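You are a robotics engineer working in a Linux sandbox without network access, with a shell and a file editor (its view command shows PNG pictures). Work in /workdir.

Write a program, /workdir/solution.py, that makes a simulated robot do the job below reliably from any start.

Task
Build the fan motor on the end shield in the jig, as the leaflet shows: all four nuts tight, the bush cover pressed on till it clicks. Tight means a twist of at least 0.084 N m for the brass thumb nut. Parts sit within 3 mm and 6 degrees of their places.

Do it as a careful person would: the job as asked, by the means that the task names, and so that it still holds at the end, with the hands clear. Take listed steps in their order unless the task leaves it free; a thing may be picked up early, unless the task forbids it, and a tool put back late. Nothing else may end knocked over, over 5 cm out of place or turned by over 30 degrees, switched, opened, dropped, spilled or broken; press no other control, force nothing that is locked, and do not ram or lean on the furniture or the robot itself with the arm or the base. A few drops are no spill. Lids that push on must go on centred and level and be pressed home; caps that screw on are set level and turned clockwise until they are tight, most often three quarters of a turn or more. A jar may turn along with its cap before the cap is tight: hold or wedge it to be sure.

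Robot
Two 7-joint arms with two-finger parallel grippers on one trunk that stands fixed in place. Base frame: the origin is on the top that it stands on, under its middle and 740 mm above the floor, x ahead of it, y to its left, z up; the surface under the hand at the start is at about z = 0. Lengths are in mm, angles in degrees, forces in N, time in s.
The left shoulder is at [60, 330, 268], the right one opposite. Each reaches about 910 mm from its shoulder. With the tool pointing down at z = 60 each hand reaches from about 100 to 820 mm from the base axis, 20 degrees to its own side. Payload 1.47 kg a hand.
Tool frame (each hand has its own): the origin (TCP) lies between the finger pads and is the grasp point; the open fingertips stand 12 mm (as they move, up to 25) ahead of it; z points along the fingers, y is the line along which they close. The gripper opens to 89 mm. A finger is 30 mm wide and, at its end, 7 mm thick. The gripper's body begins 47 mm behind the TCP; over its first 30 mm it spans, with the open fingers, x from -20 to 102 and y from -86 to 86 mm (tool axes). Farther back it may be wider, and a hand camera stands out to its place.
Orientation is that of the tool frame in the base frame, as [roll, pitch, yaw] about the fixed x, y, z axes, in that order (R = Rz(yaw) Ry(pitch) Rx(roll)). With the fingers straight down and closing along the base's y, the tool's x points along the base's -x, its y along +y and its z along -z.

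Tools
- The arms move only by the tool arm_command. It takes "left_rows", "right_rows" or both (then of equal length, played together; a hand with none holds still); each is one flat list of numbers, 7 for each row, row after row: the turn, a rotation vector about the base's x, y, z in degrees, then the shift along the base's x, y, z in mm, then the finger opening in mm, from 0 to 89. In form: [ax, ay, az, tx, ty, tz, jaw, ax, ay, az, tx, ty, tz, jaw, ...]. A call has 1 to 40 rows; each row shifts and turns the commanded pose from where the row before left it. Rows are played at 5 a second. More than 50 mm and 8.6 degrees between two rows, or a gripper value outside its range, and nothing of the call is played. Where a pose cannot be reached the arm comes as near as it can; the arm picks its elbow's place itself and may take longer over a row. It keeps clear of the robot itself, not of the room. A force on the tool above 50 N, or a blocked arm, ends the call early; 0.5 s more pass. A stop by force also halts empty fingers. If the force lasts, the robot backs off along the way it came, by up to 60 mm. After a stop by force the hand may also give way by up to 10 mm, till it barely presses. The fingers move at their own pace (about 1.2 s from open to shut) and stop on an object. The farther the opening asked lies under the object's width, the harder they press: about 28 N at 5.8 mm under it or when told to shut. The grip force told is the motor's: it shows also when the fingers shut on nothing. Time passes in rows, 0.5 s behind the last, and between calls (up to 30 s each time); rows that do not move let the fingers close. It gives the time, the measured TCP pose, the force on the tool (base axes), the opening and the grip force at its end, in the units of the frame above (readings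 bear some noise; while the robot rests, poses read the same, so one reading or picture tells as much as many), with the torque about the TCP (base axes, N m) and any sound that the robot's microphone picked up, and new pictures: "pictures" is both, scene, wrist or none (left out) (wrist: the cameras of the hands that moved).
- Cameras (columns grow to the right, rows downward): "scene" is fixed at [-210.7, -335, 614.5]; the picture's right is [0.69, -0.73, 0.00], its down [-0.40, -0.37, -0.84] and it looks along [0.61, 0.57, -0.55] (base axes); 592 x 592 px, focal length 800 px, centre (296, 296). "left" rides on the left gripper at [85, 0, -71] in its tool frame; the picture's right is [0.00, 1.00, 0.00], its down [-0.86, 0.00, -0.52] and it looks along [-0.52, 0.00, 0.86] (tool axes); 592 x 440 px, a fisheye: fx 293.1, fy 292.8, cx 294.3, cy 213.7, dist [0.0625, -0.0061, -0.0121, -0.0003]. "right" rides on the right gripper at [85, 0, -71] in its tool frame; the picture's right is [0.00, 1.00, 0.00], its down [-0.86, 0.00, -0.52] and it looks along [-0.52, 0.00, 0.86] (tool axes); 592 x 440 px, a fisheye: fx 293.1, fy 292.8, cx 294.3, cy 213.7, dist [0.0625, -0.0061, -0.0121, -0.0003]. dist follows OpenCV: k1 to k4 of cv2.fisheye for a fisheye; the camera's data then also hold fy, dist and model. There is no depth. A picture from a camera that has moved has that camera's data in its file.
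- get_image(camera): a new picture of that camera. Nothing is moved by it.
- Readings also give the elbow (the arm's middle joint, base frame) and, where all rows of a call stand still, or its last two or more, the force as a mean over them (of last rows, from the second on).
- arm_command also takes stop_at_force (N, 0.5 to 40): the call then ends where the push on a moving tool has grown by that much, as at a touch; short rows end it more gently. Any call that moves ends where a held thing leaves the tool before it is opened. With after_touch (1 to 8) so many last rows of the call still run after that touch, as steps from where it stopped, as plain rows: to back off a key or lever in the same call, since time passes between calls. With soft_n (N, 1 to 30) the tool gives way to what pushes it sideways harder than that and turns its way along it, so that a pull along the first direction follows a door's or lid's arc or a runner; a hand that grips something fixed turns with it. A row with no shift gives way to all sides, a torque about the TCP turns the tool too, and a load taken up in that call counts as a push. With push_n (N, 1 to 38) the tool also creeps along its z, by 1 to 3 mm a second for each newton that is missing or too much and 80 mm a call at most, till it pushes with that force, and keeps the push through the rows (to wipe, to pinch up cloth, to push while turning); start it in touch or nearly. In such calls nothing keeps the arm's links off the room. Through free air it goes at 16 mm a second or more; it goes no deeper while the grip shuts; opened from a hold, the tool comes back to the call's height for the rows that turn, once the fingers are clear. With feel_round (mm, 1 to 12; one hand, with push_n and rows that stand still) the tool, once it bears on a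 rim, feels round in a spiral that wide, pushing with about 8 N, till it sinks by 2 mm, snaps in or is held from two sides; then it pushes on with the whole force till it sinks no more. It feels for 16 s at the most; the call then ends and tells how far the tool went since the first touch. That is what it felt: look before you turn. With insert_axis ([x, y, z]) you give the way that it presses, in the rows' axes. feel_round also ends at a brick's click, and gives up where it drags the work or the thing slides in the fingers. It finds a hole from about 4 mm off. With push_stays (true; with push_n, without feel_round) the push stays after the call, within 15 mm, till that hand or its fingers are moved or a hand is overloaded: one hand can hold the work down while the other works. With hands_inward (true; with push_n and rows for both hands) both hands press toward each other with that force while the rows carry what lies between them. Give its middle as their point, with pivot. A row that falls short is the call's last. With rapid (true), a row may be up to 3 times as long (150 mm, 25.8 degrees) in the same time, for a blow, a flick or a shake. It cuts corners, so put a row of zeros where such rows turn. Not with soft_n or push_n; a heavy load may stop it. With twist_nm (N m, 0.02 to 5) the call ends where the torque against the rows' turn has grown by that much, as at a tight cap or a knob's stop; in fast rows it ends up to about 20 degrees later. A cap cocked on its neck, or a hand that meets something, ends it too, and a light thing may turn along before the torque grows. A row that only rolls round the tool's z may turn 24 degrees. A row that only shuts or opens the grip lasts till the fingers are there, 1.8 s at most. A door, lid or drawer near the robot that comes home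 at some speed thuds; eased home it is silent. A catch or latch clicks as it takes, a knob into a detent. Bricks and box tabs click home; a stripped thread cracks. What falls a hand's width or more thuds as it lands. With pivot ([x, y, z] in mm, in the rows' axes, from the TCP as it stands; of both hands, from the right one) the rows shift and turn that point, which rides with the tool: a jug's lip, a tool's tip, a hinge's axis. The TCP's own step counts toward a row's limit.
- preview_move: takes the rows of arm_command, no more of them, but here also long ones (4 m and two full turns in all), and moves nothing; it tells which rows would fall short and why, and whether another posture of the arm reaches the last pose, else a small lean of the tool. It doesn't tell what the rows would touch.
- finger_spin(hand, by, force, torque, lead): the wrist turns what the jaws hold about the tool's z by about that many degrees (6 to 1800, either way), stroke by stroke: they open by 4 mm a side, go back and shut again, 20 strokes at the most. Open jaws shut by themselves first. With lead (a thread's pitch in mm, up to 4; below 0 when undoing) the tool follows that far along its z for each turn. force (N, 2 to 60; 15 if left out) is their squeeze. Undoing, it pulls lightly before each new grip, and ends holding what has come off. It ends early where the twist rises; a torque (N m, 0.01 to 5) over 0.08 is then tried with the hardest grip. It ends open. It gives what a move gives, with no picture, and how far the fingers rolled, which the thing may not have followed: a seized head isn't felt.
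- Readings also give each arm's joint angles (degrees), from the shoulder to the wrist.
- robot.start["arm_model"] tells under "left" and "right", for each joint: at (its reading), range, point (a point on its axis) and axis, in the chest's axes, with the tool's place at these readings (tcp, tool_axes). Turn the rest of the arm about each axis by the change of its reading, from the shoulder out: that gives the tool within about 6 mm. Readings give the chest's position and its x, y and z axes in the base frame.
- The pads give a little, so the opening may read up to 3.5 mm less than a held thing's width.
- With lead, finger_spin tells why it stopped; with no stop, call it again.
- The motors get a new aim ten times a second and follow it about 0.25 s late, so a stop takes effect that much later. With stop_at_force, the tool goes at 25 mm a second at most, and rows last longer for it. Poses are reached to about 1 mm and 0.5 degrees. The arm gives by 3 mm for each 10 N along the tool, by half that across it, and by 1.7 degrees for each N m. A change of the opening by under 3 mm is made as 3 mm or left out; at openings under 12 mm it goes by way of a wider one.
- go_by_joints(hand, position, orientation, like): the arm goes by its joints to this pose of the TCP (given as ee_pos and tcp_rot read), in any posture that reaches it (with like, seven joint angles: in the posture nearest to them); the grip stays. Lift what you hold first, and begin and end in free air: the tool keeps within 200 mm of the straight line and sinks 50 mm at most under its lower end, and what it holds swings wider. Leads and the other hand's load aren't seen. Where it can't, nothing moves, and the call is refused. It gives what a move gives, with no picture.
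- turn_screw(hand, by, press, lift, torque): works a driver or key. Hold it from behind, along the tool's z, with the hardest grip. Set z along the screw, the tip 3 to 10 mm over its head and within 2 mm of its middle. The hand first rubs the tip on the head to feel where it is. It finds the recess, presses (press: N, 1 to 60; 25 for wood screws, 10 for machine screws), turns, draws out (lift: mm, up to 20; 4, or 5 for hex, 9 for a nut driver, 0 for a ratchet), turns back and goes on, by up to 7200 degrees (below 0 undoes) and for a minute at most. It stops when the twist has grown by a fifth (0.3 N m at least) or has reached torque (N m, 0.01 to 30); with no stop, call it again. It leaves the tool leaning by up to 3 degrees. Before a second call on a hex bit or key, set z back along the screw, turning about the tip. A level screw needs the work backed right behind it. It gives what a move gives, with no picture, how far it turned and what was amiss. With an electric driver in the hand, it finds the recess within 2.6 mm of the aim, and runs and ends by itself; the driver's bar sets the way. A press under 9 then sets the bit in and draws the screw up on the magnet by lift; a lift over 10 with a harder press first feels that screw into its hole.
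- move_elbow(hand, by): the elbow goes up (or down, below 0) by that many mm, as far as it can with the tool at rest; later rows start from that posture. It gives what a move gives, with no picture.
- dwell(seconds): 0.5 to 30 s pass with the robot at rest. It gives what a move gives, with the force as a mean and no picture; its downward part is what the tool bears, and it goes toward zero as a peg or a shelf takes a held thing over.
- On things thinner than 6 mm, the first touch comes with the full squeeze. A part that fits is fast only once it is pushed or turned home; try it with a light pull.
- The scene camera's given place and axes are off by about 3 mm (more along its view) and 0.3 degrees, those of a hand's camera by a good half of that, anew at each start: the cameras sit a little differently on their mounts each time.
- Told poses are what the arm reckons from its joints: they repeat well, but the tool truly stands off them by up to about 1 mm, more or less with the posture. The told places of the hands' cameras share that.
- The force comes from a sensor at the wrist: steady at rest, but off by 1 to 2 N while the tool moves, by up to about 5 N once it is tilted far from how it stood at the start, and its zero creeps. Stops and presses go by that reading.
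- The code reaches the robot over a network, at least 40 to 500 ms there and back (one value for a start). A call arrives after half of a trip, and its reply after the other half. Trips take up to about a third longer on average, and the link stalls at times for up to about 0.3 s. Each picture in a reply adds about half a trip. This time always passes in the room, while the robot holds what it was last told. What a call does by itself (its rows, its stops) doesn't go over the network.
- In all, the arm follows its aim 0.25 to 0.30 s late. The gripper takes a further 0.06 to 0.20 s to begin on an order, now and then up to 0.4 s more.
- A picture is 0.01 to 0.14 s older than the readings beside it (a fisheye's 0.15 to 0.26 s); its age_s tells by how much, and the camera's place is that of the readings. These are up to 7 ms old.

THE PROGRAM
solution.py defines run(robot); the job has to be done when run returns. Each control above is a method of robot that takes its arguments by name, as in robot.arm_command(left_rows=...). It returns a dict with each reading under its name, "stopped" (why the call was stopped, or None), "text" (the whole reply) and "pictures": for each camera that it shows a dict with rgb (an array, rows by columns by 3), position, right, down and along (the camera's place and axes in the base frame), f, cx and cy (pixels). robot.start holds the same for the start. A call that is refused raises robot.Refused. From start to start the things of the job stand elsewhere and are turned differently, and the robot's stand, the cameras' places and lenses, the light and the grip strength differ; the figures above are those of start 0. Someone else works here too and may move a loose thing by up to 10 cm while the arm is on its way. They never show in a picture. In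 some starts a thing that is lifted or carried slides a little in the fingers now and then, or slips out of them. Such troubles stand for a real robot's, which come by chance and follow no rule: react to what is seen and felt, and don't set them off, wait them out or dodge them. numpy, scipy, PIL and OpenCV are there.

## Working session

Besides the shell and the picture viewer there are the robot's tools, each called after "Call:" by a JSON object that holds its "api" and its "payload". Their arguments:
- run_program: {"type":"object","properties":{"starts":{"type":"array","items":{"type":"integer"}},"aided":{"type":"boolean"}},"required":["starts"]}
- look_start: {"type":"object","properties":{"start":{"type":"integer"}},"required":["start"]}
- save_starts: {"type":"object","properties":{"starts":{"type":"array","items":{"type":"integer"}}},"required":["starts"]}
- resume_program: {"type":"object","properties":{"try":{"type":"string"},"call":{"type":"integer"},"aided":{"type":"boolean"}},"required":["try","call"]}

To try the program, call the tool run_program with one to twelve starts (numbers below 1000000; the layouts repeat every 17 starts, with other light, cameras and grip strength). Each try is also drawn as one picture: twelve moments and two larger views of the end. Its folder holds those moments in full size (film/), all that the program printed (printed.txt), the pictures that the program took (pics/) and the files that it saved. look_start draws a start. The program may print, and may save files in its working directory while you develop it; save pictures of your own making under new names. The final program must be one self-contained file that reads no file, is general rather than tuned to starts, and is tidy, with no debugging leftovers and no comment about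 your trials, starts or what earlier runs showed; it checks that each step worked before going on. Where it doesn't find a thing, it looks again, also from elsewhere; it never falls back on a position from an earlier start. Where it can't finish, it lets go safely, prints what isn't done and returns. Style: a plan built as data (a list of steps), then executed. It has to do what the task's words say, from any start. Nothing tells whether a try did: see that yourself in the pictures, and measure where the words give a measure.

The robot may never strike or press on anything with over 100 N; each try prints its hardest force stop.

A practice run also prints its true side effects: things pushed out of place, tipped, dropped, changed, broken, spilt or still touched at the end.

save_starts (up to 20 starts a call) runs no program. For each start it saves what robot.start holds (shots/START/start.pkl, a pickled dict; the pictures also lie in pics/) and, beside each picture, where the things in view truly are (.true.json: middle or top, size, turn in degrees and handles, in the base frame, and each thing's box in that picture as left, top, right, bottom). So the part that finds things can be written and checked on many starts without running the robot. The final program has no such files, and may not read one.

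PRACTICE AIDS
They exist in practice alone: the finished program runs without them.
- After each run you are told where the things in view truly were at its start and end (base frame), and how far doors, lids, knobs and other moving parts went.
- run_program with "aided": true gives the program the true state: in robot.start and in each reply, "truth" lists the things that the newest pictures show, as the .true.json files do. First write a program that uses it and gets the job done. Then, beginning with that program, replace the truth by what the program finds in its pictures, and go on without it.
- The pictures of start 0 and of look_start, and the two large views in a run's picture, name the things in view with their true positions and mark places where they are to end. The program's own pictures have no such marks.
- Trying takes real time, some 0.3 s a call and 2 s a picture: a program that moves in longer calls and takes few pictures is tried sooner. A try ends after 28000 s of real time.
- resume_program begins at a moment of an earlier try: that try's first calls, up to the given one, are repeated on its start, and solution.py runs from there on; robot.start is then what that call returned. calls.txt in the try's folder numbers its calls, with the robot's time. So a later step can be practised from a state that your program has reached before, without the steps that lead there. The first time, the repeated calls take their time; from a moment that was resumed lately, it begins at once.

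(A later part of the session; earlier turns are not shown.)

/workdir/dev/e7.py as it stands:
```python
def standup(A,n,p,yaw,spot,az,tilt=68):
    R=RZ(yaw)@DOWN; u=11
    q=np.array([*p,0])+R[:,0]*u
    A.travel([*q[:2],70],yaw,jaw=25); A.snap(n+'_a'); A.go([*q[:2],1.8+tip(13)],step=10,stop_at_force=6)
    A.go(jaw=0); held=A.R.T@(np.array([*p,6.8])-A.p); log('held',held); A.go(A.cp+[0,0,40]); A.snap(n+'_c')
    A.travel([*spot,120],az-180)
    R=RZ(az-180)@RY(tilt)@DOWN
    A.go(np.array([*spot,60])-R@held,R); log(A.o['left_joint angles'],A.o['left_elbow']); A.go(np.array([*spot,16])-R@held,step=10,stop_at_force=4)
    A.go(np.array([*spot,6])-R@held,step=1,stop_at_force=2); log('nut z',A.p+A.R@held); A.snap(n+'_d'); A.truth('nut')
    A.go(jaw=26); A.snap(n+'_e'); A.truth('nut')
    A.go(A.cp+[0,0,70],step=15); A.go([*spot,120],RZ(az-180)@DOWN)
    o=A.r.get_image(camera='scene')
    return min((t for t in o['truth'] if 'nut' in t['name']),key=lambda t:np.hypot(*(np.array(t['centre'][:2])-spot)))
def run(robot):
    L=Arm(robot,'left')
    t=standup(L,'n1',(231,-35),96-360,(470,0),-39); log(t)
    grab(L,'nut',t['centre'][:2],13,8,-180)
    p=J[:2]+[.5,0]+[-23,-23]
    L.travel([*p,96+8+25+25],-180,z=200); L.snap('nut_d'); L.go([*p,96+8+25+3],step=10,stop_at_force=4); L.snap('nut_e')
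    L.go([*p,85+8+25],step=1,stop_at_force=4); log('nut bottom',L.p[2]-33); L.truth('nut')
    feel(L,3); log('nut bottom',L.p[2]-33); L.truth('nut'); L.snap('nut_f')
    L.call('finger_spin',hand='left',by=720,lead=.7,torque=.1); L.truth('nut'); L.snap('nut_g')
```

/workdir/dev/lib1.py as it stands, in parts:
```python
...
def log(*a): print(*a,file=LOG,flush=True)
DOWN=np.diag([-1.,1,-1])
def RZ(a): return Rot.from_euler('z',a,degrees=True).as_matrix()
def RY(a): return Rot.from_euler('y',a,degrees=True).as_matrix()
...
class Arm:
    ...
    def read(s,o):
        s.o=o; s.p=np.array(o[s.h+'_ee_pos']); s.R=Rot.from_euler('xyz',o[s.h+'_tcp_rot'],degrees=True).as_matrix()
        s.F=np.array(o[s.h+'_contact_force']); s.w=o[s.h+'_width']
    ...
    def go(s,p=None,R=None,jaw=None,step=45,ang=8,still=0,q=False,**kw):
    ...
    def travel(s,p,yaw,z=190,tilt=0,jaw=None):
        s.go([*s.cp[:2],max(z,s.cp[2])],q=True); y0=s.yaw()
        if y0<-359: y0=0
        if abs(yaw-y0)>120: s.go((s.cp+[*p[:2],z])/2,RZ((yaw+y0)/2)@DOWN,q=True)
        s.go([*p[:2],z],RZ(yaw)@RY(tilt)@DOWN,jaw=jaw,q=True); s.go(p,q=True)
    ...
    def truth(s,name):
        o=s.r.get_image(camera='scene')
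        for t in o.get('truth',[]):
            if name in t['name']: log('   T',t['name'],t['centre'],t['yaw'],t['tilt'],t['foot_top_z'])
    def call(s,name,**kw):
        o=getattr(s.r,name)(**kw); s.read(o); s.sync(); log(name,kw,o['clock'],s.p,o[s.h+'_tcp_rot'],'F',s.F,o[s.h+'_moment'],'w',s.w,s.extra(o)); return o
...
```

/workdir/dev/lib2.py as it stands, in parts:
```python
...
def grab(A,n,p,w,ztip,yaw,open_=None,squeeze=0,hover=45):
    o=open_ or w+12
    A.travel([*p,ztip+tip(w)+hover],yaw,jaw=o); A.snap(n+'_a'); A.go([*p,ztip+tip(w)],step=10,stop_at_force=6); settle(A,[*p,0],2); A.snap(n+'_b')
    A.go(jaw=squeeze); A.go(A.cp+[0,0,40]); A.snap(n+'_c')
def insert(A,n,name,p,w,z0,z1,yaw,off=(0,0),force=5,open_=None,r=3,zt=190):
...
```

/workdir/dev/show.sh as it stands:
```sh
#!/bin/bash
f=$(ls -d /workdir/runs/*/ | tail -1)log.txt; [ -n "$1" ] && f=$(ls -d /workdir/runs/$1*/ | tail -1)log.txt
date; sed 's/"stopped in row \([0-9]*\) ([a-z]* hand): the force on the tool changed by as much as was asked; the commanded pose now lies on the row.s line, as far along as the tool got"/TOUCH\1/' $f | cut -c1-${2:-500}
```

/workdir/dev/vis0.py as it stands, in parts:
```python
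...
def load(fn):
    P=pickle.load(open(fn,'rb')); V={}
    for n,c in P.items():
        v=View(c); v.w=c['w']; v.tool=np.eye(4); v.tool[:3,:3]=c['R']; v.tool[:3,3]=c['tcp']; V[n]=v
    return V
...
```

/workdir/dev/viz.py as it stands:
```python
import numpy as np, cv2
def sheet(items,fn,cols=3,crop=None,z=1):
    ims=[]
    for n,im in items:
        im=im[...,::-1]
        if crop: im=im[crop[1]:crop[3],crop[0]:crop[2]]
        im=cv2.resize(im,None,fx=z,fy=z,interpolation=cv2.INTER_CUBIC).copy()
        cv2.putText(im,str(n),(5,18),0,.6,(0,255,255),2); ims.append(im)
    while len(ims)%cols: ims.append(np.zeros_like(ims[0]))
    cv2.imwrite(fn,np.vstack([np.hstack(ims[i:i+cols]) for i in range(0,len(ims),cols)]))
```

```bash
cd /workdir; cat > dev/kin.py <<'EOF'
import numpy as np, pickle
from scipy.spatial.transform import Rotation as Rot
def frame(shift=(0,0,0),turn=(0,0,0)):
    T=np.eye(4); T[:3,:3]=Rot.from_rotvec(turn,degrees=True).as_matrix(); T[:3,3]=shift; return T
def hand_pose(p,yaw,lean=0): return frame(p,(0,0,yaw))@frame(turn=(0,180+lean,0))
class Kin:
    def __init__(s,m):
        s.at=np.array(m['at']); s.pt=np.array(m['point'])+[0,0,268]; s.ax=np.array(m['axis']); s.rng=np.array(m['range'])
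        s.T=np.eye(4); s.T[:3,:3]=np.array(m['tool_axes']).T; s.T[:3,3]=np.array(m['tcp'])+[0,0,268]
    def fk(s,q):
        M=np.eye(4); P=[];A=[]
        for p,a,d in zip(s.pt,s.ax,q-s.at):
            P.append(M[:3,:3]@p+M[:3,3]); A.append(M[:3,:3]@a); M=M@frame(p,a*d)@frame(-p)
        return M@s.T,np.array(P),np.array(A)
    def ik(s,T,q,n=30):
        q=np.array(q,float)
        for _ in range(n):
            M,P,A=s.fk(q); e=np.r_[T[:3,3]-M[:3,3],200*Rot.from_matrix(T[:3,:3]@M[:3,:3].T).as_rotvec()]
            J=np.vstack([np.cross(A,M[:3,3]-P).T,200*A.T]); Jp=J.T@np.linalg.inv(J@J.T+100*np.eye(6))
            z=np.zeros(7); z[2]=-np.radians(q[2])*.5
            q+=np.degrees(np.clip(Jp@e+z-Jp@J@z,-.3,.3))
        return q,np.linalg.norm(e),P
if __name__=='__main__':
    np.set_printoptions(precision=0,suppress=True,linewidth=200)
    s=pickle.load(open('/workdir/shots/0/start.pkl','rb')); K=Kin(s['arm_model']['left'])
    print(K.fk(np.array([17.1,45.1,22.0,147.5,0.3,-77.5,-16.7]))[:2])
    for r in (300,400,500):
      for rel in (-180,-135,-110,-90,-70,-45,-20):
        q=[0,10,0,70,0,60,0]
        for y in np.linspace(-180,rel,4): q,e,P=K.ik(hand_pose((60+r,330,25),y),q)
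        q0=q
        for l in np.linspace(0,70,6): q,e,P=K.ik(hand_pose((60+r,330,25),rel,l),q)
        print(r,rel,q0,q,round(e,1),'j6',P[5],'elbow',P[3])
EOF
python dev/kin.py
```

```text
(array([[  0.,  -1.,   1., 459.],
       [ -0.,  -1.,  -1.,  10.],
       [  1.,  -0.,  -0.,  76.],
       [  0.,   0.,   0.,   1.]]), array([[ 60., 330., 268.],
       [ 60., 330., 268.],
       [258., 269., 475.],
       [285., 240., 440.],
       [247., 154., 102.],
       [247., 154., 102.],
       [351.,  97., 133.]]))
300 -180 [ -0.  -4.  -0. 164.   0.  21.  -0.] [  -0.   78.    0.  162.   -0. -129.   -0.] 0.0 j6 [102. 330.  38.] elbow [357. 330. 279.]
300 -135 [ -0.  -4.   0. 164.   0.  21.  45.] [ 43.  20.   0. 162. -92.  70. 182.] 0.0 j6 [216. 183. 181.] elbow [168. 228. 526.]
300 -110 [ -0.  -4.   0. 164.   0.  21.  70.] [ 41.  25.   0. 148. -67.  73. 173.] 0.0 j6 [281. 140. 180.] elbow [191. 217. 511.]
300 -90 [ -0.  -4.   0. 164.   0.  21.  90.] [ 36.  31.   0. 135. -51.  78. 169.] 0.0 j6 [345. 124. 179.] elbow [218. 216. 493.]
300 -70 [ -0.  -4.   0. 164.   0.  21. 110.] [ 29.  36.  -0. 123. -38.  86. 167.] 0.0 j6 [414. 130. 179.] elbow [248. 224. 473.]
300 -45 [  0.  -4.   0. 164.   0.  21. 135.] [ 20.  43.  -0. 110. -24.  95. 169.] 0.0 j6 [495. 174. 179.] elbow [283. 250. 448.]
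300 -20 [  0.  -4.   0. 164.   0.  21. 160.] [  9.  47.  -0. 101. -11. 101. 174.] 0.0 j6 [551. 252. 180.] elbow [307. 291. 430.]
400 -180 [ -0.  11.  -0. 144.   0.  26.  -0.] [  -0.   62.    0.  155.   -0. -106.   -0.] 0.0 j6 [202. 330.  38.] elbow [343. 330. 360.]
400 -135 [ -0.  11.  -0. 144.   0.  26.  45.] [  29.   25.    0.  149. -103.   68.  173.] 0.0 j6 [308. 190. 180.] elbow [208. 247. 512.]
400 -110 [ -0.  11.  -0. 144.   0.  26.  70.] [ 31.  32.   0. 133. -74.  74. 165.] 0.0 j6 [370. 143. 178.] elbow [231. 227. 489.]
400 -90 [ -0.  11.  -0. 144.   0.  26.  90.] [ 29.  39.  -0. 119. -56.  82. 160.] 0.0 j6 [434. 123. 177.] elbow [257. 221. 463.]
400 -70 [  0.  11.  -0. 144.   0.  26. 110.] [ 25.  47.  -0. 103. -42.  92. 159.] 0.0 j6 [505. 125. 176.] elbow [286. 226. 431.]
400 -45 [  0.  11.  -0. 144.   0.  26. 135.] [ 17.  56.  -0.  83. -27. 106. 162.] 0.0 j6 [590. 167. 177.] elbow [321. 250. 387.]
400 -20 [  0.  11.  -0. 144.   0.  26. 160.] [  8.  64.  -0.  67. -13. 118. 170.] 0.0 j6 [649. 247. 180.] elbow [344. 290. 348.]
500 -180 [ -0.  24.  -0. 122.   0.  34.  -0.] [ -0.  56.   0. 142.  -0. -88.  -0.] 0.0 j6 [302. 330.  38.] elbow [332. 330. 388.]
500 -135 [ -0.  24.  -0. 122.   0.  34.  45.] [  21.   32.    0.  133. -108.   65.  165.] 0.0 j6 [400. 198. 178.] elbow [246. 258. 489.]
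500 -110 [  0.  24.  -0. 122.   0.  34.  70.] [ 25.  41.  -0. 116. -77.  74. 155.] 0.0 j6 [459. 145. 174.] elbow [269. 233. 456.]
500 -90 [  0.  24.  -0. 122.   0.  34.  90.] [ 24.  50.  -0.  98. -59.  86. 150.] 0.0 j6 [522. 121. 172.] elbow [294. 224. 418.]
500 -70 [  0.  24.  -0. 122.   0.  34. 110.] [ 22.  61.  -0.  75. -46. 101. 148.] 0.0 j6 [594. 119. 170.] elbow [322. 227. 364.]
500 -45 [  0.  24.  -0. 122.   0.  34. 135.] [ 17.  89.  -2.  22. -34. 130. 144.] 1.6 j6 [675. 149. 168.] elbow [342. 247. 219.]
500 -20 [  0.  24.  -0. 122.   0.  34. 160.] [  8. 102. -11.   8. -10. 148. 156.] 74.2 j6 [688. 182. 204.] elbow [349. 261. 245.]
```

```bash
cd /workdir; python - <<'EOF'
s=open('dev/e7.py').read()
s=s.replace("A.travel([*spot,120],az-180)","A.travel([*spot,120],az-95)").replace("R=RZ(az-180)@RY(tilt)@DOWN","R=RZ(az-95)@RY(tilt)@DOWN").replace("A.go([*spot,120],RZ(az-180)@DOWN)","A.go([*spot,120],RZ(az-95)@DOWN)").replace("(470,0),-39","(429,72),-35")
s=s.replace("grab(L,'nut',","assert t['tilt']<20\n    grab(L,'nut',")
open('dev/e7.py','w').write(s)
s=open('dev/lib1.py').read()
s=s.replace("if name in t['name']: log('   T',t['name'],t['centre'],t['yaw'],t['tilt'],t['foot_top_z'])\n    def call","if name in t['name'] and np.hypot(*(np.array(t['centre'][:2])-s.p[:2]))<60: log('   T',t['name'],t['centre'],t['yaw'],t['tilt'],t['foot_top_z'])\n    def call")
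open('dev/lib1.py','w').write(s)
EOF
cat dev/base.py dev/lib1.py dev/lib2.py dev/e7.py > solution.py
```

```text
(no output)
```

Call:
{"api": "resume_program", "payload": {"try": "007_start0", "call": 203, "aided": true}}

```text
start 0: the program ran to its end; ended at 565 s after 48 calls; force stops 0; side effects: fm nut is still touched; picture: runs/009_start0/film.png
truly, at the start (base frame, mm): bronze bush middle [481.0, 313.0, 7.0], turned 42.0 degrees; felt oil ring middle [420.0, 539.0, 23.0], turned -90.0 degrees; bronze bush middle [218.0, 439.0, 7.0], turned -13.0 degrees; felt oil ring middle [420.0, 484.0, 23.0], turned -90.0 degrees; wound stator middle [295.0, 611.0, 21.0], turned -144.0 degrees; cage rotor middle [201.0, 354.0, 50.0], turned -20.0 degrees; blue spacer middle [472.0, 206.0, 6.0], turned 69.0 degrees; red fibre washer middle [420.0, 429.0, 22.0], turned -90.0 degrees; front end shield middle [356.0, 47.0, 13.0], turned 53.0 degrees; white shaft collar middle [365.0, 139.0, 8.0], turned 116.0 degrees; box capacitor middle [362.0, 429.0, 16.0], turned -116.0 degrees; brass thumb nut middle [435.0, -57.0, 7.0], turned 103.0 degrees; brass thumb nut middle [231.0, -35.0, 7.0], turned 96.0 degrees; brass thumb nut middle [286.0, 140.0, 7.0], turned 2.0 degrees; brass thumb nut middle [83.0, 137.0, 7.0], turned -33.0 degrees; black bush cover middle [174.0, 169.0, 8.0], turned -139.0 degrees
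truly, at the end (base frame, mm): felt oil ring middle [420.0, 539.0, 23.0], turned -90.0 degrees; bronze bush middle [218.0, 439.0, 7.0], turned -13.0 degrees; wound stator middle [301.0, 264.0, 52.0], turned 179.0 degrees; front end shield middle [300.0, 264.0, 77.0], turned -1.0 degrees; white shaft collar middle [365.0, 139.0, 8.0], turned 116.0 degrees; box capacitor middle [346.0, 264.0, 40.0], turned -91.0 degrees; brass thumb nut middle [435.0, -57.0, 7.0], turned 103.0 degrees; brass thumb nut middle [277.0, 241.0, 96.0], turned -134.0 degrees; brass thumb nut middle [286.0, 140.0, 7.0], turned 2.0 degrees; brass thumb nut middle [83.0, 137.0, 7.0], turned -33.0 degrees; black bush cover middle [174.0, 169.0, 8.0], turned -139.0 degrees; rear end shield middle [314.0, 264.0, 58.0], turned -90.0 degrees; fan motor leaflet middle [619.0, 250.0, 133.0], turned -93.0 degrees; parts bin middle [580.0, -480.0, 63.0], turned -88.0 degrees
```

```bash
cd /workdir; dev/show.sh
```

```text
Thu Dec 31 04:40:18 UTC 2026
l 446.8 [232.1 -45.9  26.7] err [ 0.9 -0.4 -0.4] 0.1 F [ 0.6  0.5 -0.4] w 25.6 0.0 []
l 448.6 [232.1 -45.9  26.7] err [ 0.3  0.2 -1.1] 0.1 F [ 0.2  0.9 -0.3] w 12.7 27.8 []
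held [-10.78722969   0.32551553  18.7994605 ]
l 449.7 [232.1 -45.9  66.7] err [ 0.7  0.5 -0.9] 0.1 F [ 0.4  0.4 -0.5] w 12.7 27.6 []
l 463.5 [420.1  62.   77. ] err [ 0.2  0.6 -0.3] 0.2 F [ 1.2  1.1 -0.3] w 12.7 27.2 []
[116.2, 54.9, -58.3, 119.9, -20.7, 57.1, 125.7] [-12.9, 80.8, 413.9]
l 466.2 [420.1  62.   33. ] err [-0.   0.6 -0.9] 0.2 F [ 1.3  1.  -0.4] w 12.7 27.5 []
l 468.8 [420.1  62.   23. ] err [-0.1  0.9  4. ] 0.2 F [1.2 1.3 0.1] w 12.7 28.4 [TOUCH8]
nut z [428.86938479  72.93506802   9.955311  ]
   T brass thumb nut [429.0, 73.0, 10.0] -130.0 22 [0.0, 21.0]
l 472.8 [420.   62.9  27. ] err [ 0.  -0.1  0. ] 0.1 F [ 1.2  1.2 -0.3] w 26.0 0.0 []
   T brass thumb nut [426.0, 71.0, 9.0] -129.0 0 [0.0, 17.0]
l 477.4 [420.   62.9  97. ] err [0.  0.4 0.5] 0.0 F [ 1.4  1.1 -0.3] w 26.0 0.2 []
l 480.2 [429.  72. 120.] err [-0.6 -0.7  0.2] 0.4 F [ 0.4  0.9 -0.5] w 26.0 0.1 []
{'name': 'brass thumb nut', 'centre': [426.0, 71.0, 9.0], 'size': [13.0, 13.0, 17.0], 'yaw': -129.0, 'tilt': 0, 'foot_top_z': [0.0, 17.0]}
l 491.0 [426.   71.   32.9] err [0.  1.1 0.7] 0.2 F [ 0.3  0.5 -0.2] w 26.0 0.0 []
   settle [[0.0, -1.1, -33.6], [0.2, 0.7, -33.6]] [  0.2   0.6 -33.6]
l 497.1 [426.2  70.6  32.9] err [-0.4 -0.3  0.7] 0.2 F [ 0.5  0.3 -0.2] w 12.7 27.7 []
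l 498.3 [426.2  70.6  72.9] err [ 0.   1.1 -0. ] 0.2 F [ 0.3  0.7 -0.5] w 12.7 27.6 []
l 510.5 [277.5 241.1 132. ] err [-0.1 -0.1  0.3] 0.2 F [ 0.4  0.7 -0.5] w 12.7 27.9 []
l 514.7 [277.5 241.1 118. ] err [ 0.4 -0.1  9.3] 0.2 F [ 0.1  0.4 -0.1] w 12.7 27.9 [TOUCH8]
nut bottom 94.3
   T brass thumb nut [278.0, 241.0, 102.0] -130.0 0 [94.0, 111.0]
   feel 518.2 [277.3 241.1 121.5] [180.0, -0.5, 0.0] F [0.9 0.8 0.5] ['the left tool went since the first touch: [-1.0, 0.3, -5.5]', 'stopped in row 3 (left hand): it sank and bears again, or is held from two sides; the commanded pose is now the measured one']
nut bottom 88.5
   T brass thumb nut [278.0, 241.0, 97.0] -132.0 6 [88.0, 106.0]
finger_spin {'hand': 'left', 'by': 720, 'lead': 0.7, 'torque': 0.1} 561.6 [277.  241.8 120.3] [-179.4, 0.4, 179.9] F [ 0.4  0.4 -0.6] [-0.05, 0.05, 0.01] w 20.0 ['fingers rolled: 720.0', 'strokes: 5']
   T brass thumb nut [277.0, 241.0, 96.0] -134.0 0 [87.0, 104.0]
```

```bash
cd /workdir; python - <<'EOF'
import pickle,sys
sys.path.insert(0,'dev')
from viz import sheet
import cv2
it=[]
for s in range(17):
    S=pickle.load(open(f'shots/{s}/start.pkl','rb'))
    print(s,S['left_ee_pos'],S['right_ee_pos'],S['left_tcp_rot'],S['left_joint angles'][6],S['right_joint angles'][6])
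    for c in('left','right'): it.append((f'{s}{c[0]}',S['pictures'][c]['rgb']))
sheet(it,'dev/a.png',6,z=.54)
EOF
```

```text
0 [403.3, 497.8, 309.0] [463.5, 5.8, 288.7] [-180.0, 0.0, 180.0] 152.6 -138.8
1 [349.7, 176.1, 351.1] [549.2, -329.5, 215.6] [-179.9, 0.0, -180.0] -143.8 -151.9
2 [325.2, 218.1, 362.9] [389.8, -33.2, 319.0] [-180.0, 0.0, -179.9] -138.7 -138.6
3 [418.7, 426.5, 282.6] [462.5, 3.9, 300.1] [180.0, 0.0, -180.0] 160.4 -139.0
4 [371.8, 275.8, 326.2] [388.0, -50.3, 342.0] [180.0, 0.0, -179.9] -149.3 -139.0
5 [426.6, 478.1, 266.0] [461.9, 24.8, 322.4] [-179.9, 0.1, -180.0] 149.0 -137.3
6 [381.0, 262.2, 286.6] [368.7, -131.8, 303.1] [-180.0, 0.1, 179.8] -158.8 -139.7
7 [431.5, 472.5, 340.0] [460.2, 47.9, 263.1] [-179.9, 0.0, -179.9] 145.8 -135.6
8 [373.4, 273.5, 312.7] [550.3, -19.2, 282.2] [180.0, 0.0, -180.0] -157.8 -139.7
9 [362.6, 148.1, 359.6] [428.2, -175.0, 269.4] [179.9, 0.0, 180.0] -138.9 -139.7
10 [392.1, 492.7, 277.0] [462.6, 6.2, 324.3] [-179.9, -0.1, -180.0] 147.4 -139.0
11 [363.8, 492.4, 341.4] [462.3, 26.4, 358.2] [-180.0, -0.1, 180.0] 140.1 -137.5
12 [419.0, 484.8, 268.1] [462.3, -21.4, 329.0] [-180.0, 0.0, -180.0] 146.5 -141.5
13 [386.3, 64.4, 339.2] [391.3, -247.7, 313.5] [-180.0, 0.0, -180.0] -140.8 -138.7
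14 [402.2, 498.6, 259.7] [386.5, 63.0, 295.2] [180.0, 0.0, -180.0] 142.0 -129.4
15 [344.2, 511.9, 368.7] [390.7, 29.8, 281.3] [-180.0, 0.0, -180.0] 141.0 -132.4
16 [412.0, 491.2, 317.2] [462.6, -3.9, 305.0] [179.8, 0.0, 179.9] 145.3 -139.6
```

View /workdir/dev/a.png

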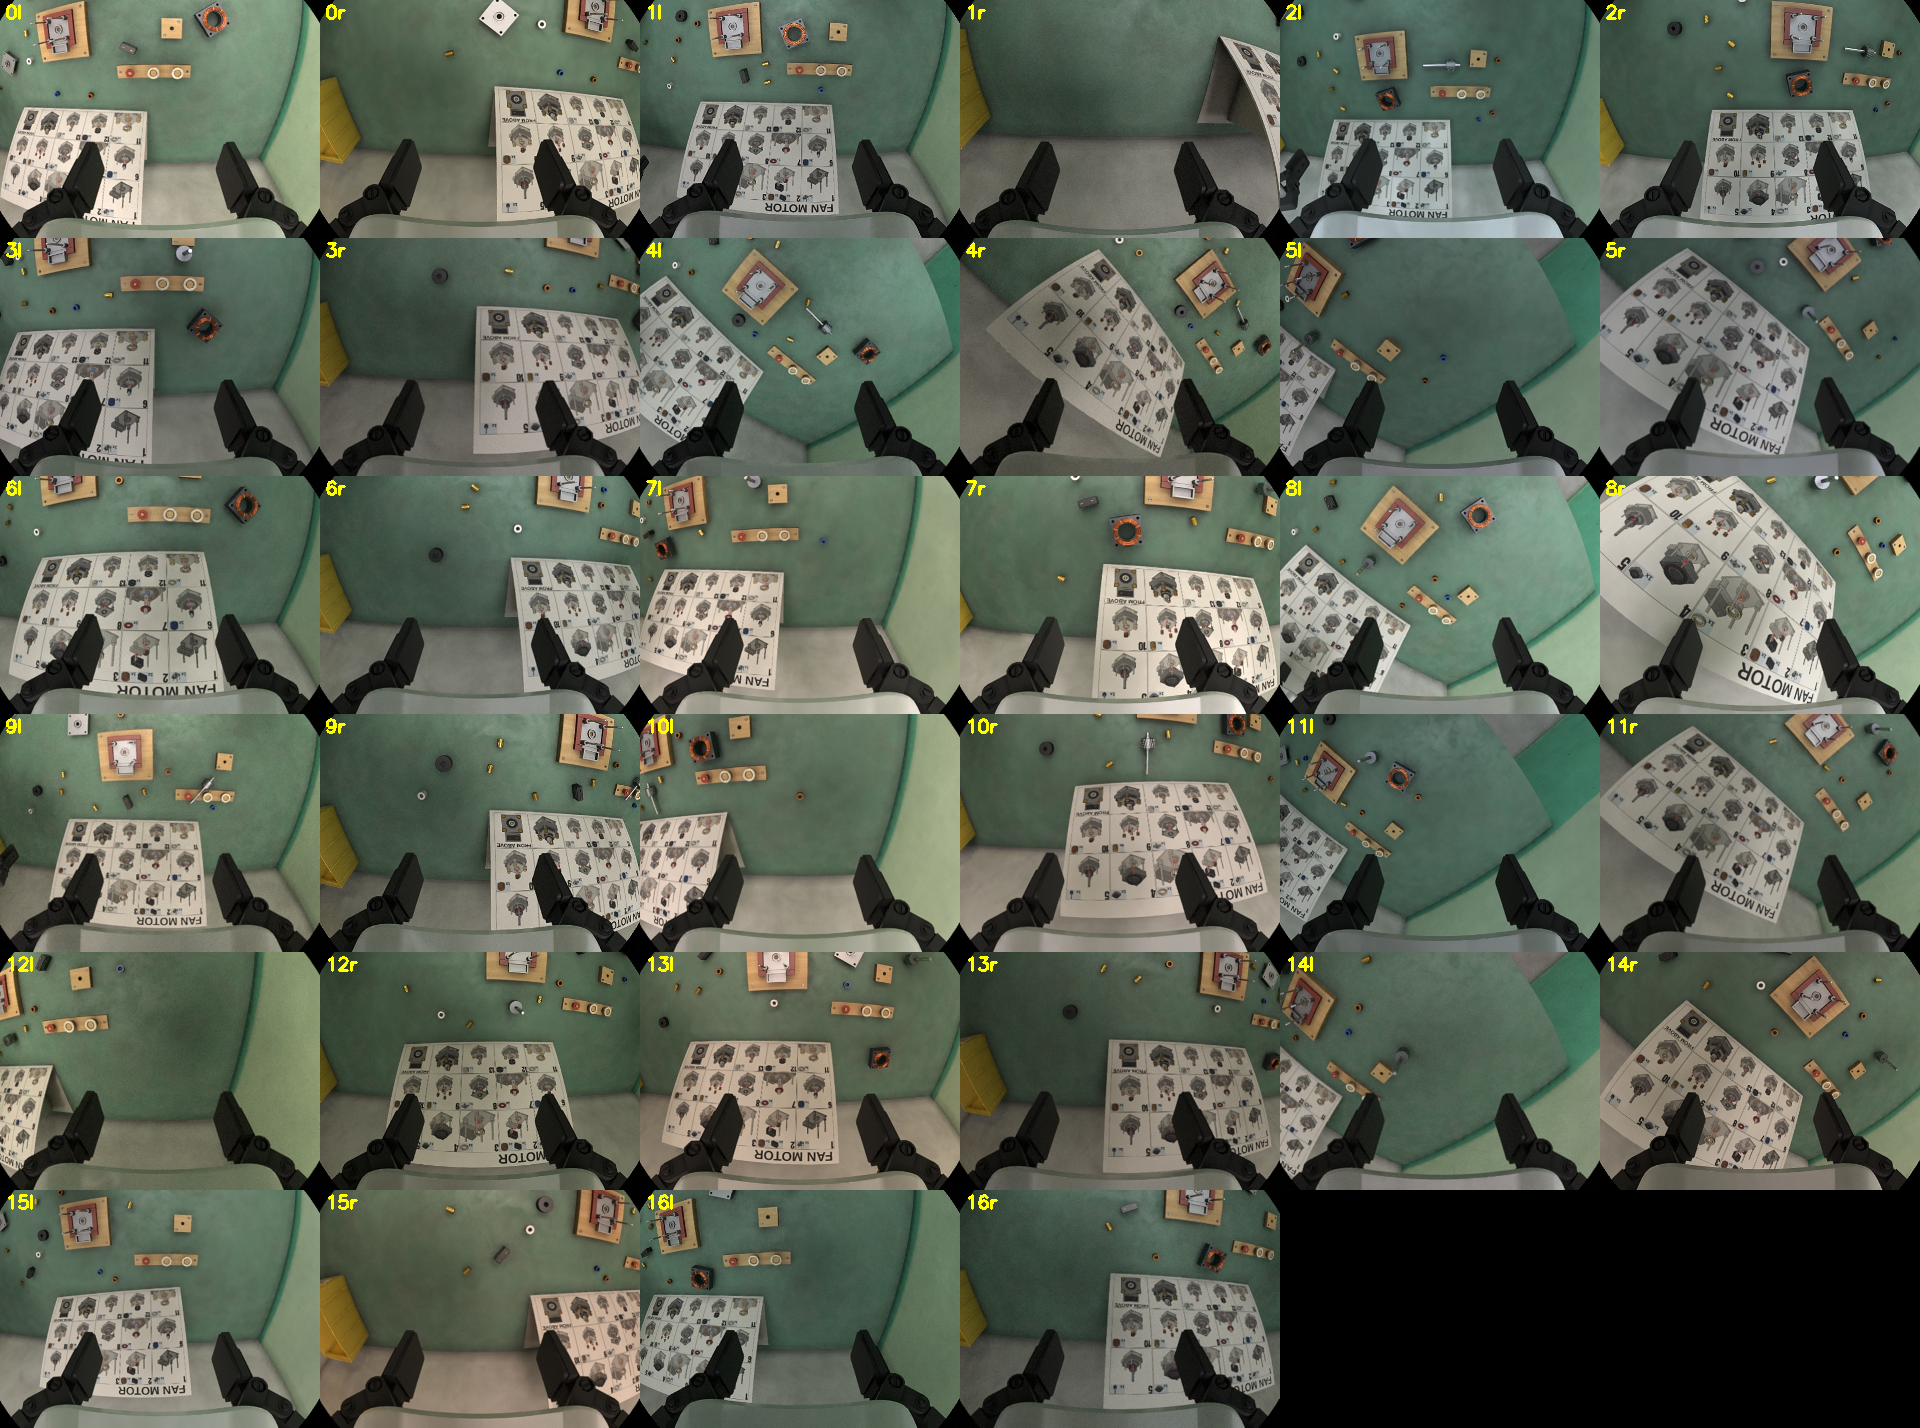

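```bash
cd /workdir; cat > dev/x0.py <<'EOF'
import numpy as np, cv2, pickle, time
from scipy.spatial.transform import Rotation
inv=np.linalg.inv
def frame(shift=(0,0,0),turn=(0,0,0)):
    T=np.eye(4); T[:3,:3]=Rotation.from_rotvec(turn,degrees=True).as_matrix(); T[:3,3]=shift; return T
def hand_pose(p,yaw,lean=0): return frame(p,(0,0,yaw))@frame(turn=(0,180+lean,0))
def wrap(a): return (a+180)%360-180
def apply(T,P): return np.asarray(P,float)@T[:3,:3].T+T[:3,3]
LOG=open('log.txt','w'); P={}; T0=time.time()
def log(*a): print(*a,file=LOG,flush=True)
class Arm:
    def __init__(s,robot,hand):
        s.r=robot; s.h=hand; s.side=1 if hand=='left' else -1; s.base=np.array([60,330*s.side]); s.read(robot.start); s.aim=s.pose; s.jaw=88
    def read(s,o):
        s.o=o; s.pose=frame(o[s.h+'_ee_pos'],Rotation.from_euler('xyz',o[s.h+'_tcp_rot'],degrees=True).as_rotvec(degrees=True)); s.q=np.array(o[s.h+'_joint angles']); s.w=o[s.h+'_width']
    def az(s,p): return np.degrees(np.arctan2(p[1]-s.base[1],p[0]-s.base[0]))
    def polar(s,az,r,z,twist=0,lean=0):
        a=np.radians(az); return hand_pose((*(s.base+r*np.array([np.cos(a),np.sin(a)])),z),az+twist-180,lean)
    def stance(s,T):
        yaw=np.degrees(np.arctan2(-T[0,1],T[1,1])); az=s.az(T[:3,3])
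        return np.array([az,np.hypot(*(T[:2,3]-s.base)),T[2,3],wrap(yaw-az+180),np.degrees(np.arctan2(T[2,0],-T[2,2]))])
    def swing(s,a,b): return [s.polar(*x) for x in np.linspace(a,b,40)]
    def rows(s,path,step=45,ang=8,start=None):
        path=[s.aim if start is None else start,*path]
        R=Rotation.from_matrix([T[:3,:3] for T in path]); p=np.array([T[:3,3] for T in path])
        from scipy.spatial.transform import Slerp
        c=np.maximum(np.linalg.norm(np.diff(p,axis=0),axis=1)/step,np.degrees((R[1:]*R[:-1].inv()).magnitude())/ang)+1e-6
        t=np.r_[0,np.cumsum(c)]; u=np.linspace(0,t[-1],int(np.ceil(t[-1]))+1); R=Slerp(t,R)(u); p=np.array([np.interp(u,t,k) for k in p.T]).T
        return np.c_[(R[1:]*R[:-1].inv()).as_rotvec(degrees=True),np.diff(p,axis=0),np.full(len(u)-1,s.jaw)]
    def move(s,*path,step=45,still=0,q=False,**kw):
        rows=np.vstack([s.rows(path,step)]*bool(path)+[[0,0,0,0,0,0,s.jaw]]*still)
        while len(rows):
            o=s.r.arm_command(**{s.h+'_rows':rows[:40].ravel().tolist()},**(kw if len(rows)<=40 else {})); rows=rows[40:]; s.read(o)
        if path: s.aim=path[-1]
        e=s.pose[:3,3]-s.aim[:3,3]
        if not q: log(s.h[0],o['clock'],s.stance(s.aim).round(),e.round(1),s.q,o[s.h+'_elbow'],[l for l in o['text'].split('\n') if not l.startswith(('left_','right_','chest','clock','left joints','right joints','truth'))])
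        if o['stopped'] or np.linalg.norm(e)>4: s.aim=s.pose
        return o
    def go(s,*st,**kw):
        a=s.stance(s.aim); a[3]+=360*round((s.side*s.q[6]-a[3])/360)
        return s.move(*s.swing(a,st),**kw)
    def keep(s,n,o):
        c=o['pictures'][s.h]; c['tool']=s.pose; c['w']=s.w; c['truth']=o.get('truth'); c['hand']=s.h
        c['q']={h:o[h+'_joint angles'] for h in('left','right')}; P[n]=c
EOF
cat > dev/e8.py <<'EOF'
def run(robot):
    L,R=Arm(robot,'left'),Arm(robot,'right')
    w=[t for t in robot.start['truth'] if 'washer' in t['name']][0]; J=frame((*w['centre'][:2],0),(0,0,w['yaw']+90))@frame((-120,-165,0))
    def free(T): 
        q=apply(inv(J)@T,[[130,0,-80],[0,100,-60],[0,-100,-60]]); return q[:,0].max()<410 and q[:,1].max()<600
    for A in (R,L):
        a=A.stance(A.aim); A.go(a[0],a[1],max(a[2],330),A.side*A.q[6]+wrap(a[3]-A.side*A.q[6]),0,q=True)
        A.go(15 if A is R else -15,270,330,0,15,still=2)
    for A,azs in ((L,(-60,-15,35)),(R,(60,15,-25))):
        for az in azs:
            for r in (330,280,240):
                if free(A.polar(az,r,300,0,15)):
                    A.keep(f'{A.h[0]}{az}',A.go(az,r,300,0,15,still=2,pictures='wrist')); break
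    P['J']=J; P['model']=robot.start['arm_model']
    L.go(-30,400,200,0,0)
    if int(w['centre'][1])%3==0:
        for k in range(8): L.move(frame((0,.3,0))@L.aim)
        for k in range(8): L.move(frame((0,-.3,0))@L.aim)
    else:
        T=L.aim
        for d in [(3,3,0),(3,3,0),(-3,-3,0),(-3,-3,0),(3,-3,3),(3,-3,3),(-3,3,3),(-3,3,3)]:
            L.move(frame(d)@T,q=True); L.move(T)
    pickle.dump(P,open('P.pkl','wb')); log('real',time.time()-T0, T0%10000)
EOF
cat dev/x0.py dev/e8.py > solution.py
```

```text
(no output)
```

Call:
{"api": "run_program", "payload": {"starts": [17,18,19,20,21,22], "aided": true}}

```text
start 17: the program ran to its end; ended at 52 s after 27 calls; force stops 0; side effects: none; picture: runs/010_start17/film.png
truly, at the start (base frame, mm): bronze bush middle [481.0, 313.0, 7.0], turned 42.0 degrees; felt oil ring middle [420.0, 539.0, 23.0], turned -90.0 degrees; bronze bush middle [218.0, 439.0, 7.0], turned -13.0 degrees; felt oil ring middle [420.0, 484.0, 23.0], turned -90.0 degrees; wound stator middle [295.0, 611.0, 21.0], turned -144.0 degrees; cage rotor middle [201.0, 354.0, 50.0], turned -20.0 degrees; blue spacer middle [472.0, 206.0, 6.0], turned 69.0 degrees; red fibre washer middle [420.0, 429.0, 22.0], turned -90.0 degrees; front end shield middle [356.0, 47.0, 13.0], turned 53.0 degrees; white shaft collar middle [365.0, 139.0, 8.0], turned 116.0 degrees; box capacitor middle [362.0, 429.0, 16.0], turned -116.0 degrees; brass thumb nut middle [435.0, -57.0, 7.0], turned 103.0 degrees; brass thumb nut middle [231.0, -35.0, 7.0], turned 96.0 degrees; brass thumb nut middle [286.0, 140.0, 7.0], turned 2.0 degrees; brass thumb nut middle [83.0, 137.0, 7.0], turned -33.0 degrees; black bush cover middle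 [174.0, 169.0, 8.0], turned -139.0 degrees
truly, at the end (base frame, mm): bronze bush middle [481.0, 313.0, 7.0], turned 42.0 degrees; felt oil ring middle [420.0, 539.0, 23.0], turned -90.0 degrees; bronze bush middle [218.0, 439.0, 7.0], turned -13.0 degrees; felt oil ring middle [420.0, 484.0, 23.0], turned -90.0 degrees; wound stator middle [295.0, 611.0, 21.0], turned -144.0 degrees; cage rotor middle [201.0, 354.0, 50.0], turned -20.0 degrees; blue spacer middle [472.0, 206.0, 6.0], turned 69.0 degrees; red fibre washer middle [420.0, 429.0, 22.0], turned -90.0 degrees; front end shield middle [356.0, 47.0, 13.0], turned 53.0 degrees; white shaft collar middle [365.0, 139.0, 8.0], turned 116.0 degrees; box capacitor middle [362.0, 429.0, 16.0], turned -116.0 degrees; brass thumb nut middle [435.0, -57.0, 7.0], turned 103.0 degrees; brass thumb nut middle [231.0, -35.0, 7.0], turned 96.0 degrees; brass thumb nut middle [286.0, 140.0, 7.0], turned 2.0 degrees; brass thumb nut middle [83.0, 137.0, 7.0], turned -33.0 degrees; black bush cover middle [174.0, 169.0, 8.0], turned -139.0 degrees

start 18: the program ran to its end; ended at 47 s after 27 calls; force stops 0; side effects: none; picture: runs/010_start18/film.png
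truly, at the start (base frame, mm): bronze bush middle [259.0, -176.0, 7.0], turned 9.0 degrees; felt oil ring middle [370.0, 289.0, 23.0], turned -90.0 degrees; bronze bush middle [225.0, -99.0, 7.0], turned 45.0 degrees; felt oil ring middle [370.0, 234.0, 23.0], turned -90.0 degrees; wound stator middle [278.0, 166.0, 21.0], turned -69.0 degrees; cage rotor middle [109.0, 252.0, 50.0], turned -158.0 degrees; blue spacer middle [431.0, 240.0, 6.0], turned -87.0 degrees; red fibre washer middle [370.0, 179.0, 22.0], turned -90.0 degrees; front end shield middle [131.0, 88.0, 13.0], turned 136.0 degrees; white shaft collar middle [398.0, -253.0, 8.0], turned -118.0 degrees; box capacitor middle [385.0, 29.0, 16.0], turned -172.0 degrees; brass thumb nut middle [233.0, -334.0, 7.0], turned 111.0 degrees; brass thumb nut middle [408.0, 91.0, 7.0], turned -76.0 degrees; brass thumb nut middle [315.0, -213.0, 7.0], turned -156.0 degrees; brass thumb nut middle [355.0, 90.0, 7.0], turned -79.0 degrees; black bush cover middle [191.0, -152.0, 8.0], turned -108.0 degrees
truly, at the end (base frame, mm): bronze bush middle [259.0, -176.0, 7.0], turned 9.0 degrees; felt oil ring middle [370.0, 289.0, 23.0], turned -90.0 degrees; bronze bush middle [225.0, -99.0, 7.0], turned 45.0 degrees; felt oil ring middle [370.0, 234.0, 23.0], turned -90.0 degrees; wound stator middle [278.0, 166.0, 21.0], turned -69.0 degrees; cage rotor middle [109.0, 252.0, 50.0], turned -158.0 degrees; blue spacer middle [431.0, 240.0, 6.0], turned -87.0 degrees; red fibre washer middle [370.0, 179.0, 22.0], turned -90.0 degrees; front end shield middle [131.0, 88.0, 13.0], turned 136.0 degrees; white shaft collar middle [398.0, -253.0, 8.0], turned -118.0 degrees; box capacitor middle [385.0, 29.0,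 16.0], turned -172.0 degrees; brass thumb nut middle [233.0, -334.0, 7.0], turned 111.0 degrees; brass thumb nut middle [408.0, 91.0, 7.0], turned -76.0 degrees; brass thumb nut middle [315.0, -213.0, 7.0], turned -156.0 degrees; brass thumb nut middle [355.0, 90.0, 7.0], turned -79.0 degrees; black bush cover middle [191.0, -152.0, 8.0], turned -108.0 degrees

start 19: the program ran to its end; ended at 50 s after 27 calls; force stops 0; side effects: none; picture: runs/010_start19/film.png
truly, at the start (base frame, mm): bronze bush middle [322.0, 382.0, 7.0], turned -69.0 degrees; felt oil ring middle [420.0, 339.0, 23.0], turned -90.0 degrees; bronze bush middle [491.0, 391.0, 7.0], turned 141.0 degrees; felt oil ring middle [420.0, 284.0, 23.0], turned -90.0 degrees; wound stator middle [436.0, 69.0, 21.0], turned -165.0 degrees; cage rotor middle [339.0, 226.0, 15.0], turned -179.0 degrees; blue spacer middle [517.0, 350.0, 6.0], turned -153.0 degrees; red fibre washer middle [420.0, 229.0, 22.0], turned -90.0 degrees; front end shield middle [107.0, 8.0, 13.0], turned 52.0 degrees; white shaft collar middle [238.0, -68.0, 8.0], turned 18.0 degrees; box capacitor middle [124.0, -205.0, 16.0], turned 14.0 degrees; brass thumb nut middle [342.0, -97.0, 7.0], turned -132.0 degrees; brass thumb nut middle [279.0, -152.0, 7.0], turned -180.0 degrees; brass thumb nut middle [474.0, -109.0, 7.0], turned 55.0 degrees; brass thumb nut middle [400.0, -132.0, 7.0], turned 98.0 degrees; black bush cover middle [290.0, -235.0, 8.0], turned 8.0 degrees
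truly, at the end (base frame, mm): bronze bush middle [322.0, 382.0, 7.0], turned -69.0 degrees; felt oil ring middle [420.0, 339.0, 23.0], turned -90.0 degrees; bronze bush middle [491.0, 391.0, 7.0], turned 141.0 degrees; felt oil ring middle [420.0, 284.0, 23.0], turned -90.0 degrees; wound stator middle [436.0, 69.0, 21.0], turned -165.0 degrees; cage rotor middle [339.0, 226.0, 15.0], turned -179.0 degrees; blue spacer middle [517.0, 350.0, 6.0], turned -153.0 degrees; red fibre washer middle [420.0, 229.0, 22.0], turned -90.0 degrees; front end shield middle [107.0, 8.0, 13.0], turned 52.0 degrees; box capacitor middle [124.0, -205.0, 16.0], turned 14.0 degrees; brass thumb nut middle [342.0, -97.0, 7.0], turned -132.0 degrees; brass thumb nut middle [279.0, -152.0, 7.0], turned -180.0 degrees; brass thumb nut middle [474.0, -109.0, 7.0], turned 55.0 degrees; brass thumb nut middle [400.0, -132.0, 7.0], turned 98.0 degrees; black bush cover middle [290.0, -235.0, 8.0], turned 8.0 degrees; rear end shield middle [314.0, 64.0, 58.0], turned -90.0 degrees

start 20: the program ran to its end; ended at 46 s after 27 calls; force stops 0; side effects: none; picture: runs/010_start20/film.png
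truly, at the start (base frame, mm): bronze bush middle [418.0, 159.0, 7.0], turned -42.0 degrees; felt oil ring middle [370.0, 489.0, 23.0], turned -97.0 degrees; bronze bush middle [175.0, 231.0, 7.0], turned -97.0 degrees; felt oil ring middle [370.0, 434.0, 23.0], turned -90.0 degrees; wound stator middle [462.0, 530.0, 21.0], turned 55.0 degrees; cage rotor middle [310.0, 473.0, 50.0], turned 69.0 degrees; blue spacer middle [416.0, 230.0, 6.0], turned -9.0 degrees; red fibre washer middle [370.0, 379.0, 22.0], turned -90.0 degrees; front end shield middle [238.0, 379.0, 13.0], turned -115.0 degrees; white shaft collar middle [259.0, 80.0, 8.0], turned 109.0 degrees; box capacitor middle [253.0, 33.0, 16.0], turned 31.0 degrees; brass thumb nut middle [393.0, 318.0, 7.0], turned -94.0 degrees; brass thumb nut middle [303.0, 86.0, 7.0], turned -172.0 degrees; brass thumb nut middle [102.0, 183.0, 7.0], turned -143.0 degrees; brass thumb nut middle [387.0, 67.0, 7.0], turned -97.0 degrees; black bush cover middle [396.0, -84.0, 8.0], turned 48.0 degrees
truly, at the end (base frame, mm): bronze bush middle [418.0, 159.0, 7.0], turned -42.0 degrees; felt oil ring middle [370.0, 489.0, 23.0], turned -97.0 degrees; bronze bush middle [175.0, 231.0, 7.0], turned -97.0 degrees; felt oil ring middle [370.0, 434.0, 23.0], turned -90.0 degrees; wound stator middle [462.0, 530.0, 21.0], turned 55.0 degrees; cage rotor middle [310.0, 473.0, 50.0], turned 69.0 degrees; blue spacer middle [416.0, 230.0, 6.0], turned -9.0 degrees; red fibre washer middle [370.0, 379.0, 22.0], turned -90.0 degrees; front end shield middle [238.0, 379.0, 13.0], turned -115.0 degrees; white shaft collar middle [259.0, 80.0, 8.0], turned 109.0 degrees; box capacitor middle [253.0, 33.0, 16.0], turned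 31.0 degrees; brass thumb nut middle [393.0, 318.0, 7.0], turned -94.0 degrees; brass thumb nut middle [303.0, 86.0, 7.0], turned -172.0 degrees; brass thumb nut middle [102.0, 183.0, 7.0], turned -143.0 degrees; brass thumb nut middle [387.0, 67.0, 7.0], turned -97.0 degrees; black bush cover middle [396.0, -84.0, 8.0], turned 48.0 degrees

start 21: the program ran to its end; ended at 41 s after 26 calls; force stops 0; side effects: none; picture: runs/010_start21/film.png
truly, at the start (base frame, mm): bronze bush middle [273.0, -5.0, 7.0], turned -133.0 degrees; felt oil ring middle [607.0, 297.0, 23.0], turned -135.0 degrees; bronze bush middle [209.0, 166.0, 7.0], turned -156.0 degrees; felt oil ring middle [568.0, 258.0, 23.0], turned -135.0 degrees; wound stator middle [506.0, 472.0, 21.0], turned 52.0 degrees; cage rotor middle [420.0, 327.0, 16.0], turned 135.0 degrees; blue spacer middle [459.0, 154.0, 6.0], turned -65.0 degrees; red fibre washer middle [530.0, 219.0, 22.0], turned -135.0 degrees; front end shield middle [62.0, 179.0, 13.0], turned 89.0 degrees; white shaft collar middle [242.0, -52.0, 8.0], turned -75.0 degrees; box capacitor middle [198.0, 76.0, 16.0], turned -178.0 degrees; brass thumb nut middle [476.0, 252.0, 7.0], turned -118.0 degrees; brass thumb nut middle [234.0, 227.0, 7.0], turned -22.0 degrees; brass thumb nut middle [372.0, 299.0, 7.0], turned -13.0 degrees; brass thumb nut middle [168.0, -112.0, 7.0], turned -21.0 degrees; black bush cover middle [416.0, 116.0, 8.0], turned -31.0 degrees
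truly, at the end (base frame, mm): bronze bush middle [273.0, -5.0, 7.0], turned -133.0 degrees; felt oil ring middle [607.0, 297.0, 23.0], turned -135.0 degrees; bronze bush middle [209.0, 166.0, 7.0], turned -156.0 degrees; felt oil ring middle [568.0, 258.0, 23.0], turned -135.0 degrees; wound stator middle [506.0, 472.0, 21.0], turned 52.0 degrees; cage rotor middle [420.0, 327.0, 16.0], turned 135.0 degrees; blue spacer middle [459.0, 154.0, 6.0], turned -65.0 degrees; red fibre washer middle [530.0, 219.0, 22.0], turned -135.0 degrees; front end shield middle [62.0, 179.0, 13.0], turned 89.0 degrees; white shaft collar middle [242.0, -52.0, 8.0], turned -75.0 degrees; box capacitor middle [198.0, 76.0, 16.0], turned -178.0 degrees; brass thumb nut middle [476.0, 252.0, 7.0], turned -118.0 degrees; brass thumb nut middle [234.0, 227.0, 7.0], turned -22.0 degrees; brass thumb nut middle [372.0, 299.0, 7.0], turned -13.0 degrees; brass thumb nut middle [168.0, -112.0, 7.0], turned -21.0 degrees; black bush cover middle [416.0, 116.0, 8.0], turned -31.0 degrees

start 22: the program ran to its end; ended at 41 s after 26 calls; force stops 0; side effects: none; picture: runs/010_start22/film.png
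truly, at the start (base frame, mm): bronze bush middle [197.0, 215.0, 7.0], turned 33.0 degrees; felt oil ring middle [607.0, 297.0, 23.0], turned -135.0 degrees; bronze bush middle [627.0, 440.0, 7.0], turned -36.0 degrees; felt oil ring middle [568.0, 258.0, 23.0], turned -135.0 degrees; wound stator middle [255.0, 329.0, 21.0], turned 17.0 degrees; cage rotor middle [480.0, 141.0, 50.0], turned -92.0 degrees; blue spacer middle [552.0, 489.0, 6.0], turned 67.0 degrees; red fibre washer middle [530.0, 219.0, 22.0], turned -135.0 degrees; front end shield middle [172.0, 68.0, 13.0], turned 59.0 degrees; white shaft collar middle [366.0, 79.0, 8.0], turned 50.0 degrees; box capacitor middle [300.0, -7.0, 16.0], turned -82.0 degrees; brass thumb nut middle [386.0, 269.0, 7.0], turned 110.0 degrees; brass thumb nut middle [120.0, 31.0, 7.0], turned -150.0 degrees; brass thumb nut middle [143.0, -90.0, 7.0], turned 62.0 degrees; brass thumb nut middle [271.0, -64.0, 7.0], turned -167.0 degrees; black bush cover middle [379.0, 20.0, 8.0], turned -9.0 degrees
truly, at the end (base frame, mm): bronze bush middle [197.0, 215.0, 7.0], turned 33.0 degrees; felt oil ring middle [607.0, 297.0, 23.0], turned -135.0 degrees; bronze bush middle [627.0, 440.0, 7.0], turned -36.0 degrees; felt oil ring middle [568.0, 258.0, 23.0], turned -135.0 degrees; wound stator middle [255.0, 329.0, 21.0], turned 17.0 degrees; cage rotor middle [480.0, 141.0, 50.0], turned -92.0 degrees; blue spacer middle [552.0, 489.0, 6.0], turned 67.0 degrees; red fibre washer middle [530.0, 219.0, 22.0], turned -135.0 degrees; front end shield middle [172.0, 68.0, 13.0], turned 59.0 degrees; white shaft collar middle [366.0, 79.0, 8.0], turned 50.0 degrees; box capacitor middle [300.0, -7.0, 16.0], turned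 -82.0 degrees; brass thumb nut middle [386.0, 269.0, 7.0], turned 110.0 degrees; brass thumb nut middle [120.0, 31.0, 7.0], turned -150.0 degrees; brass thumb nut middle [143.0, -90.0, 7.0], turned 62.0 degrees; brass thumb nut middle [271.0, -64.0, 7.0], turned -167.0 degrees; black bush cover middle [379.0, 20.0, 8.0], turned -9.0 degrees
```

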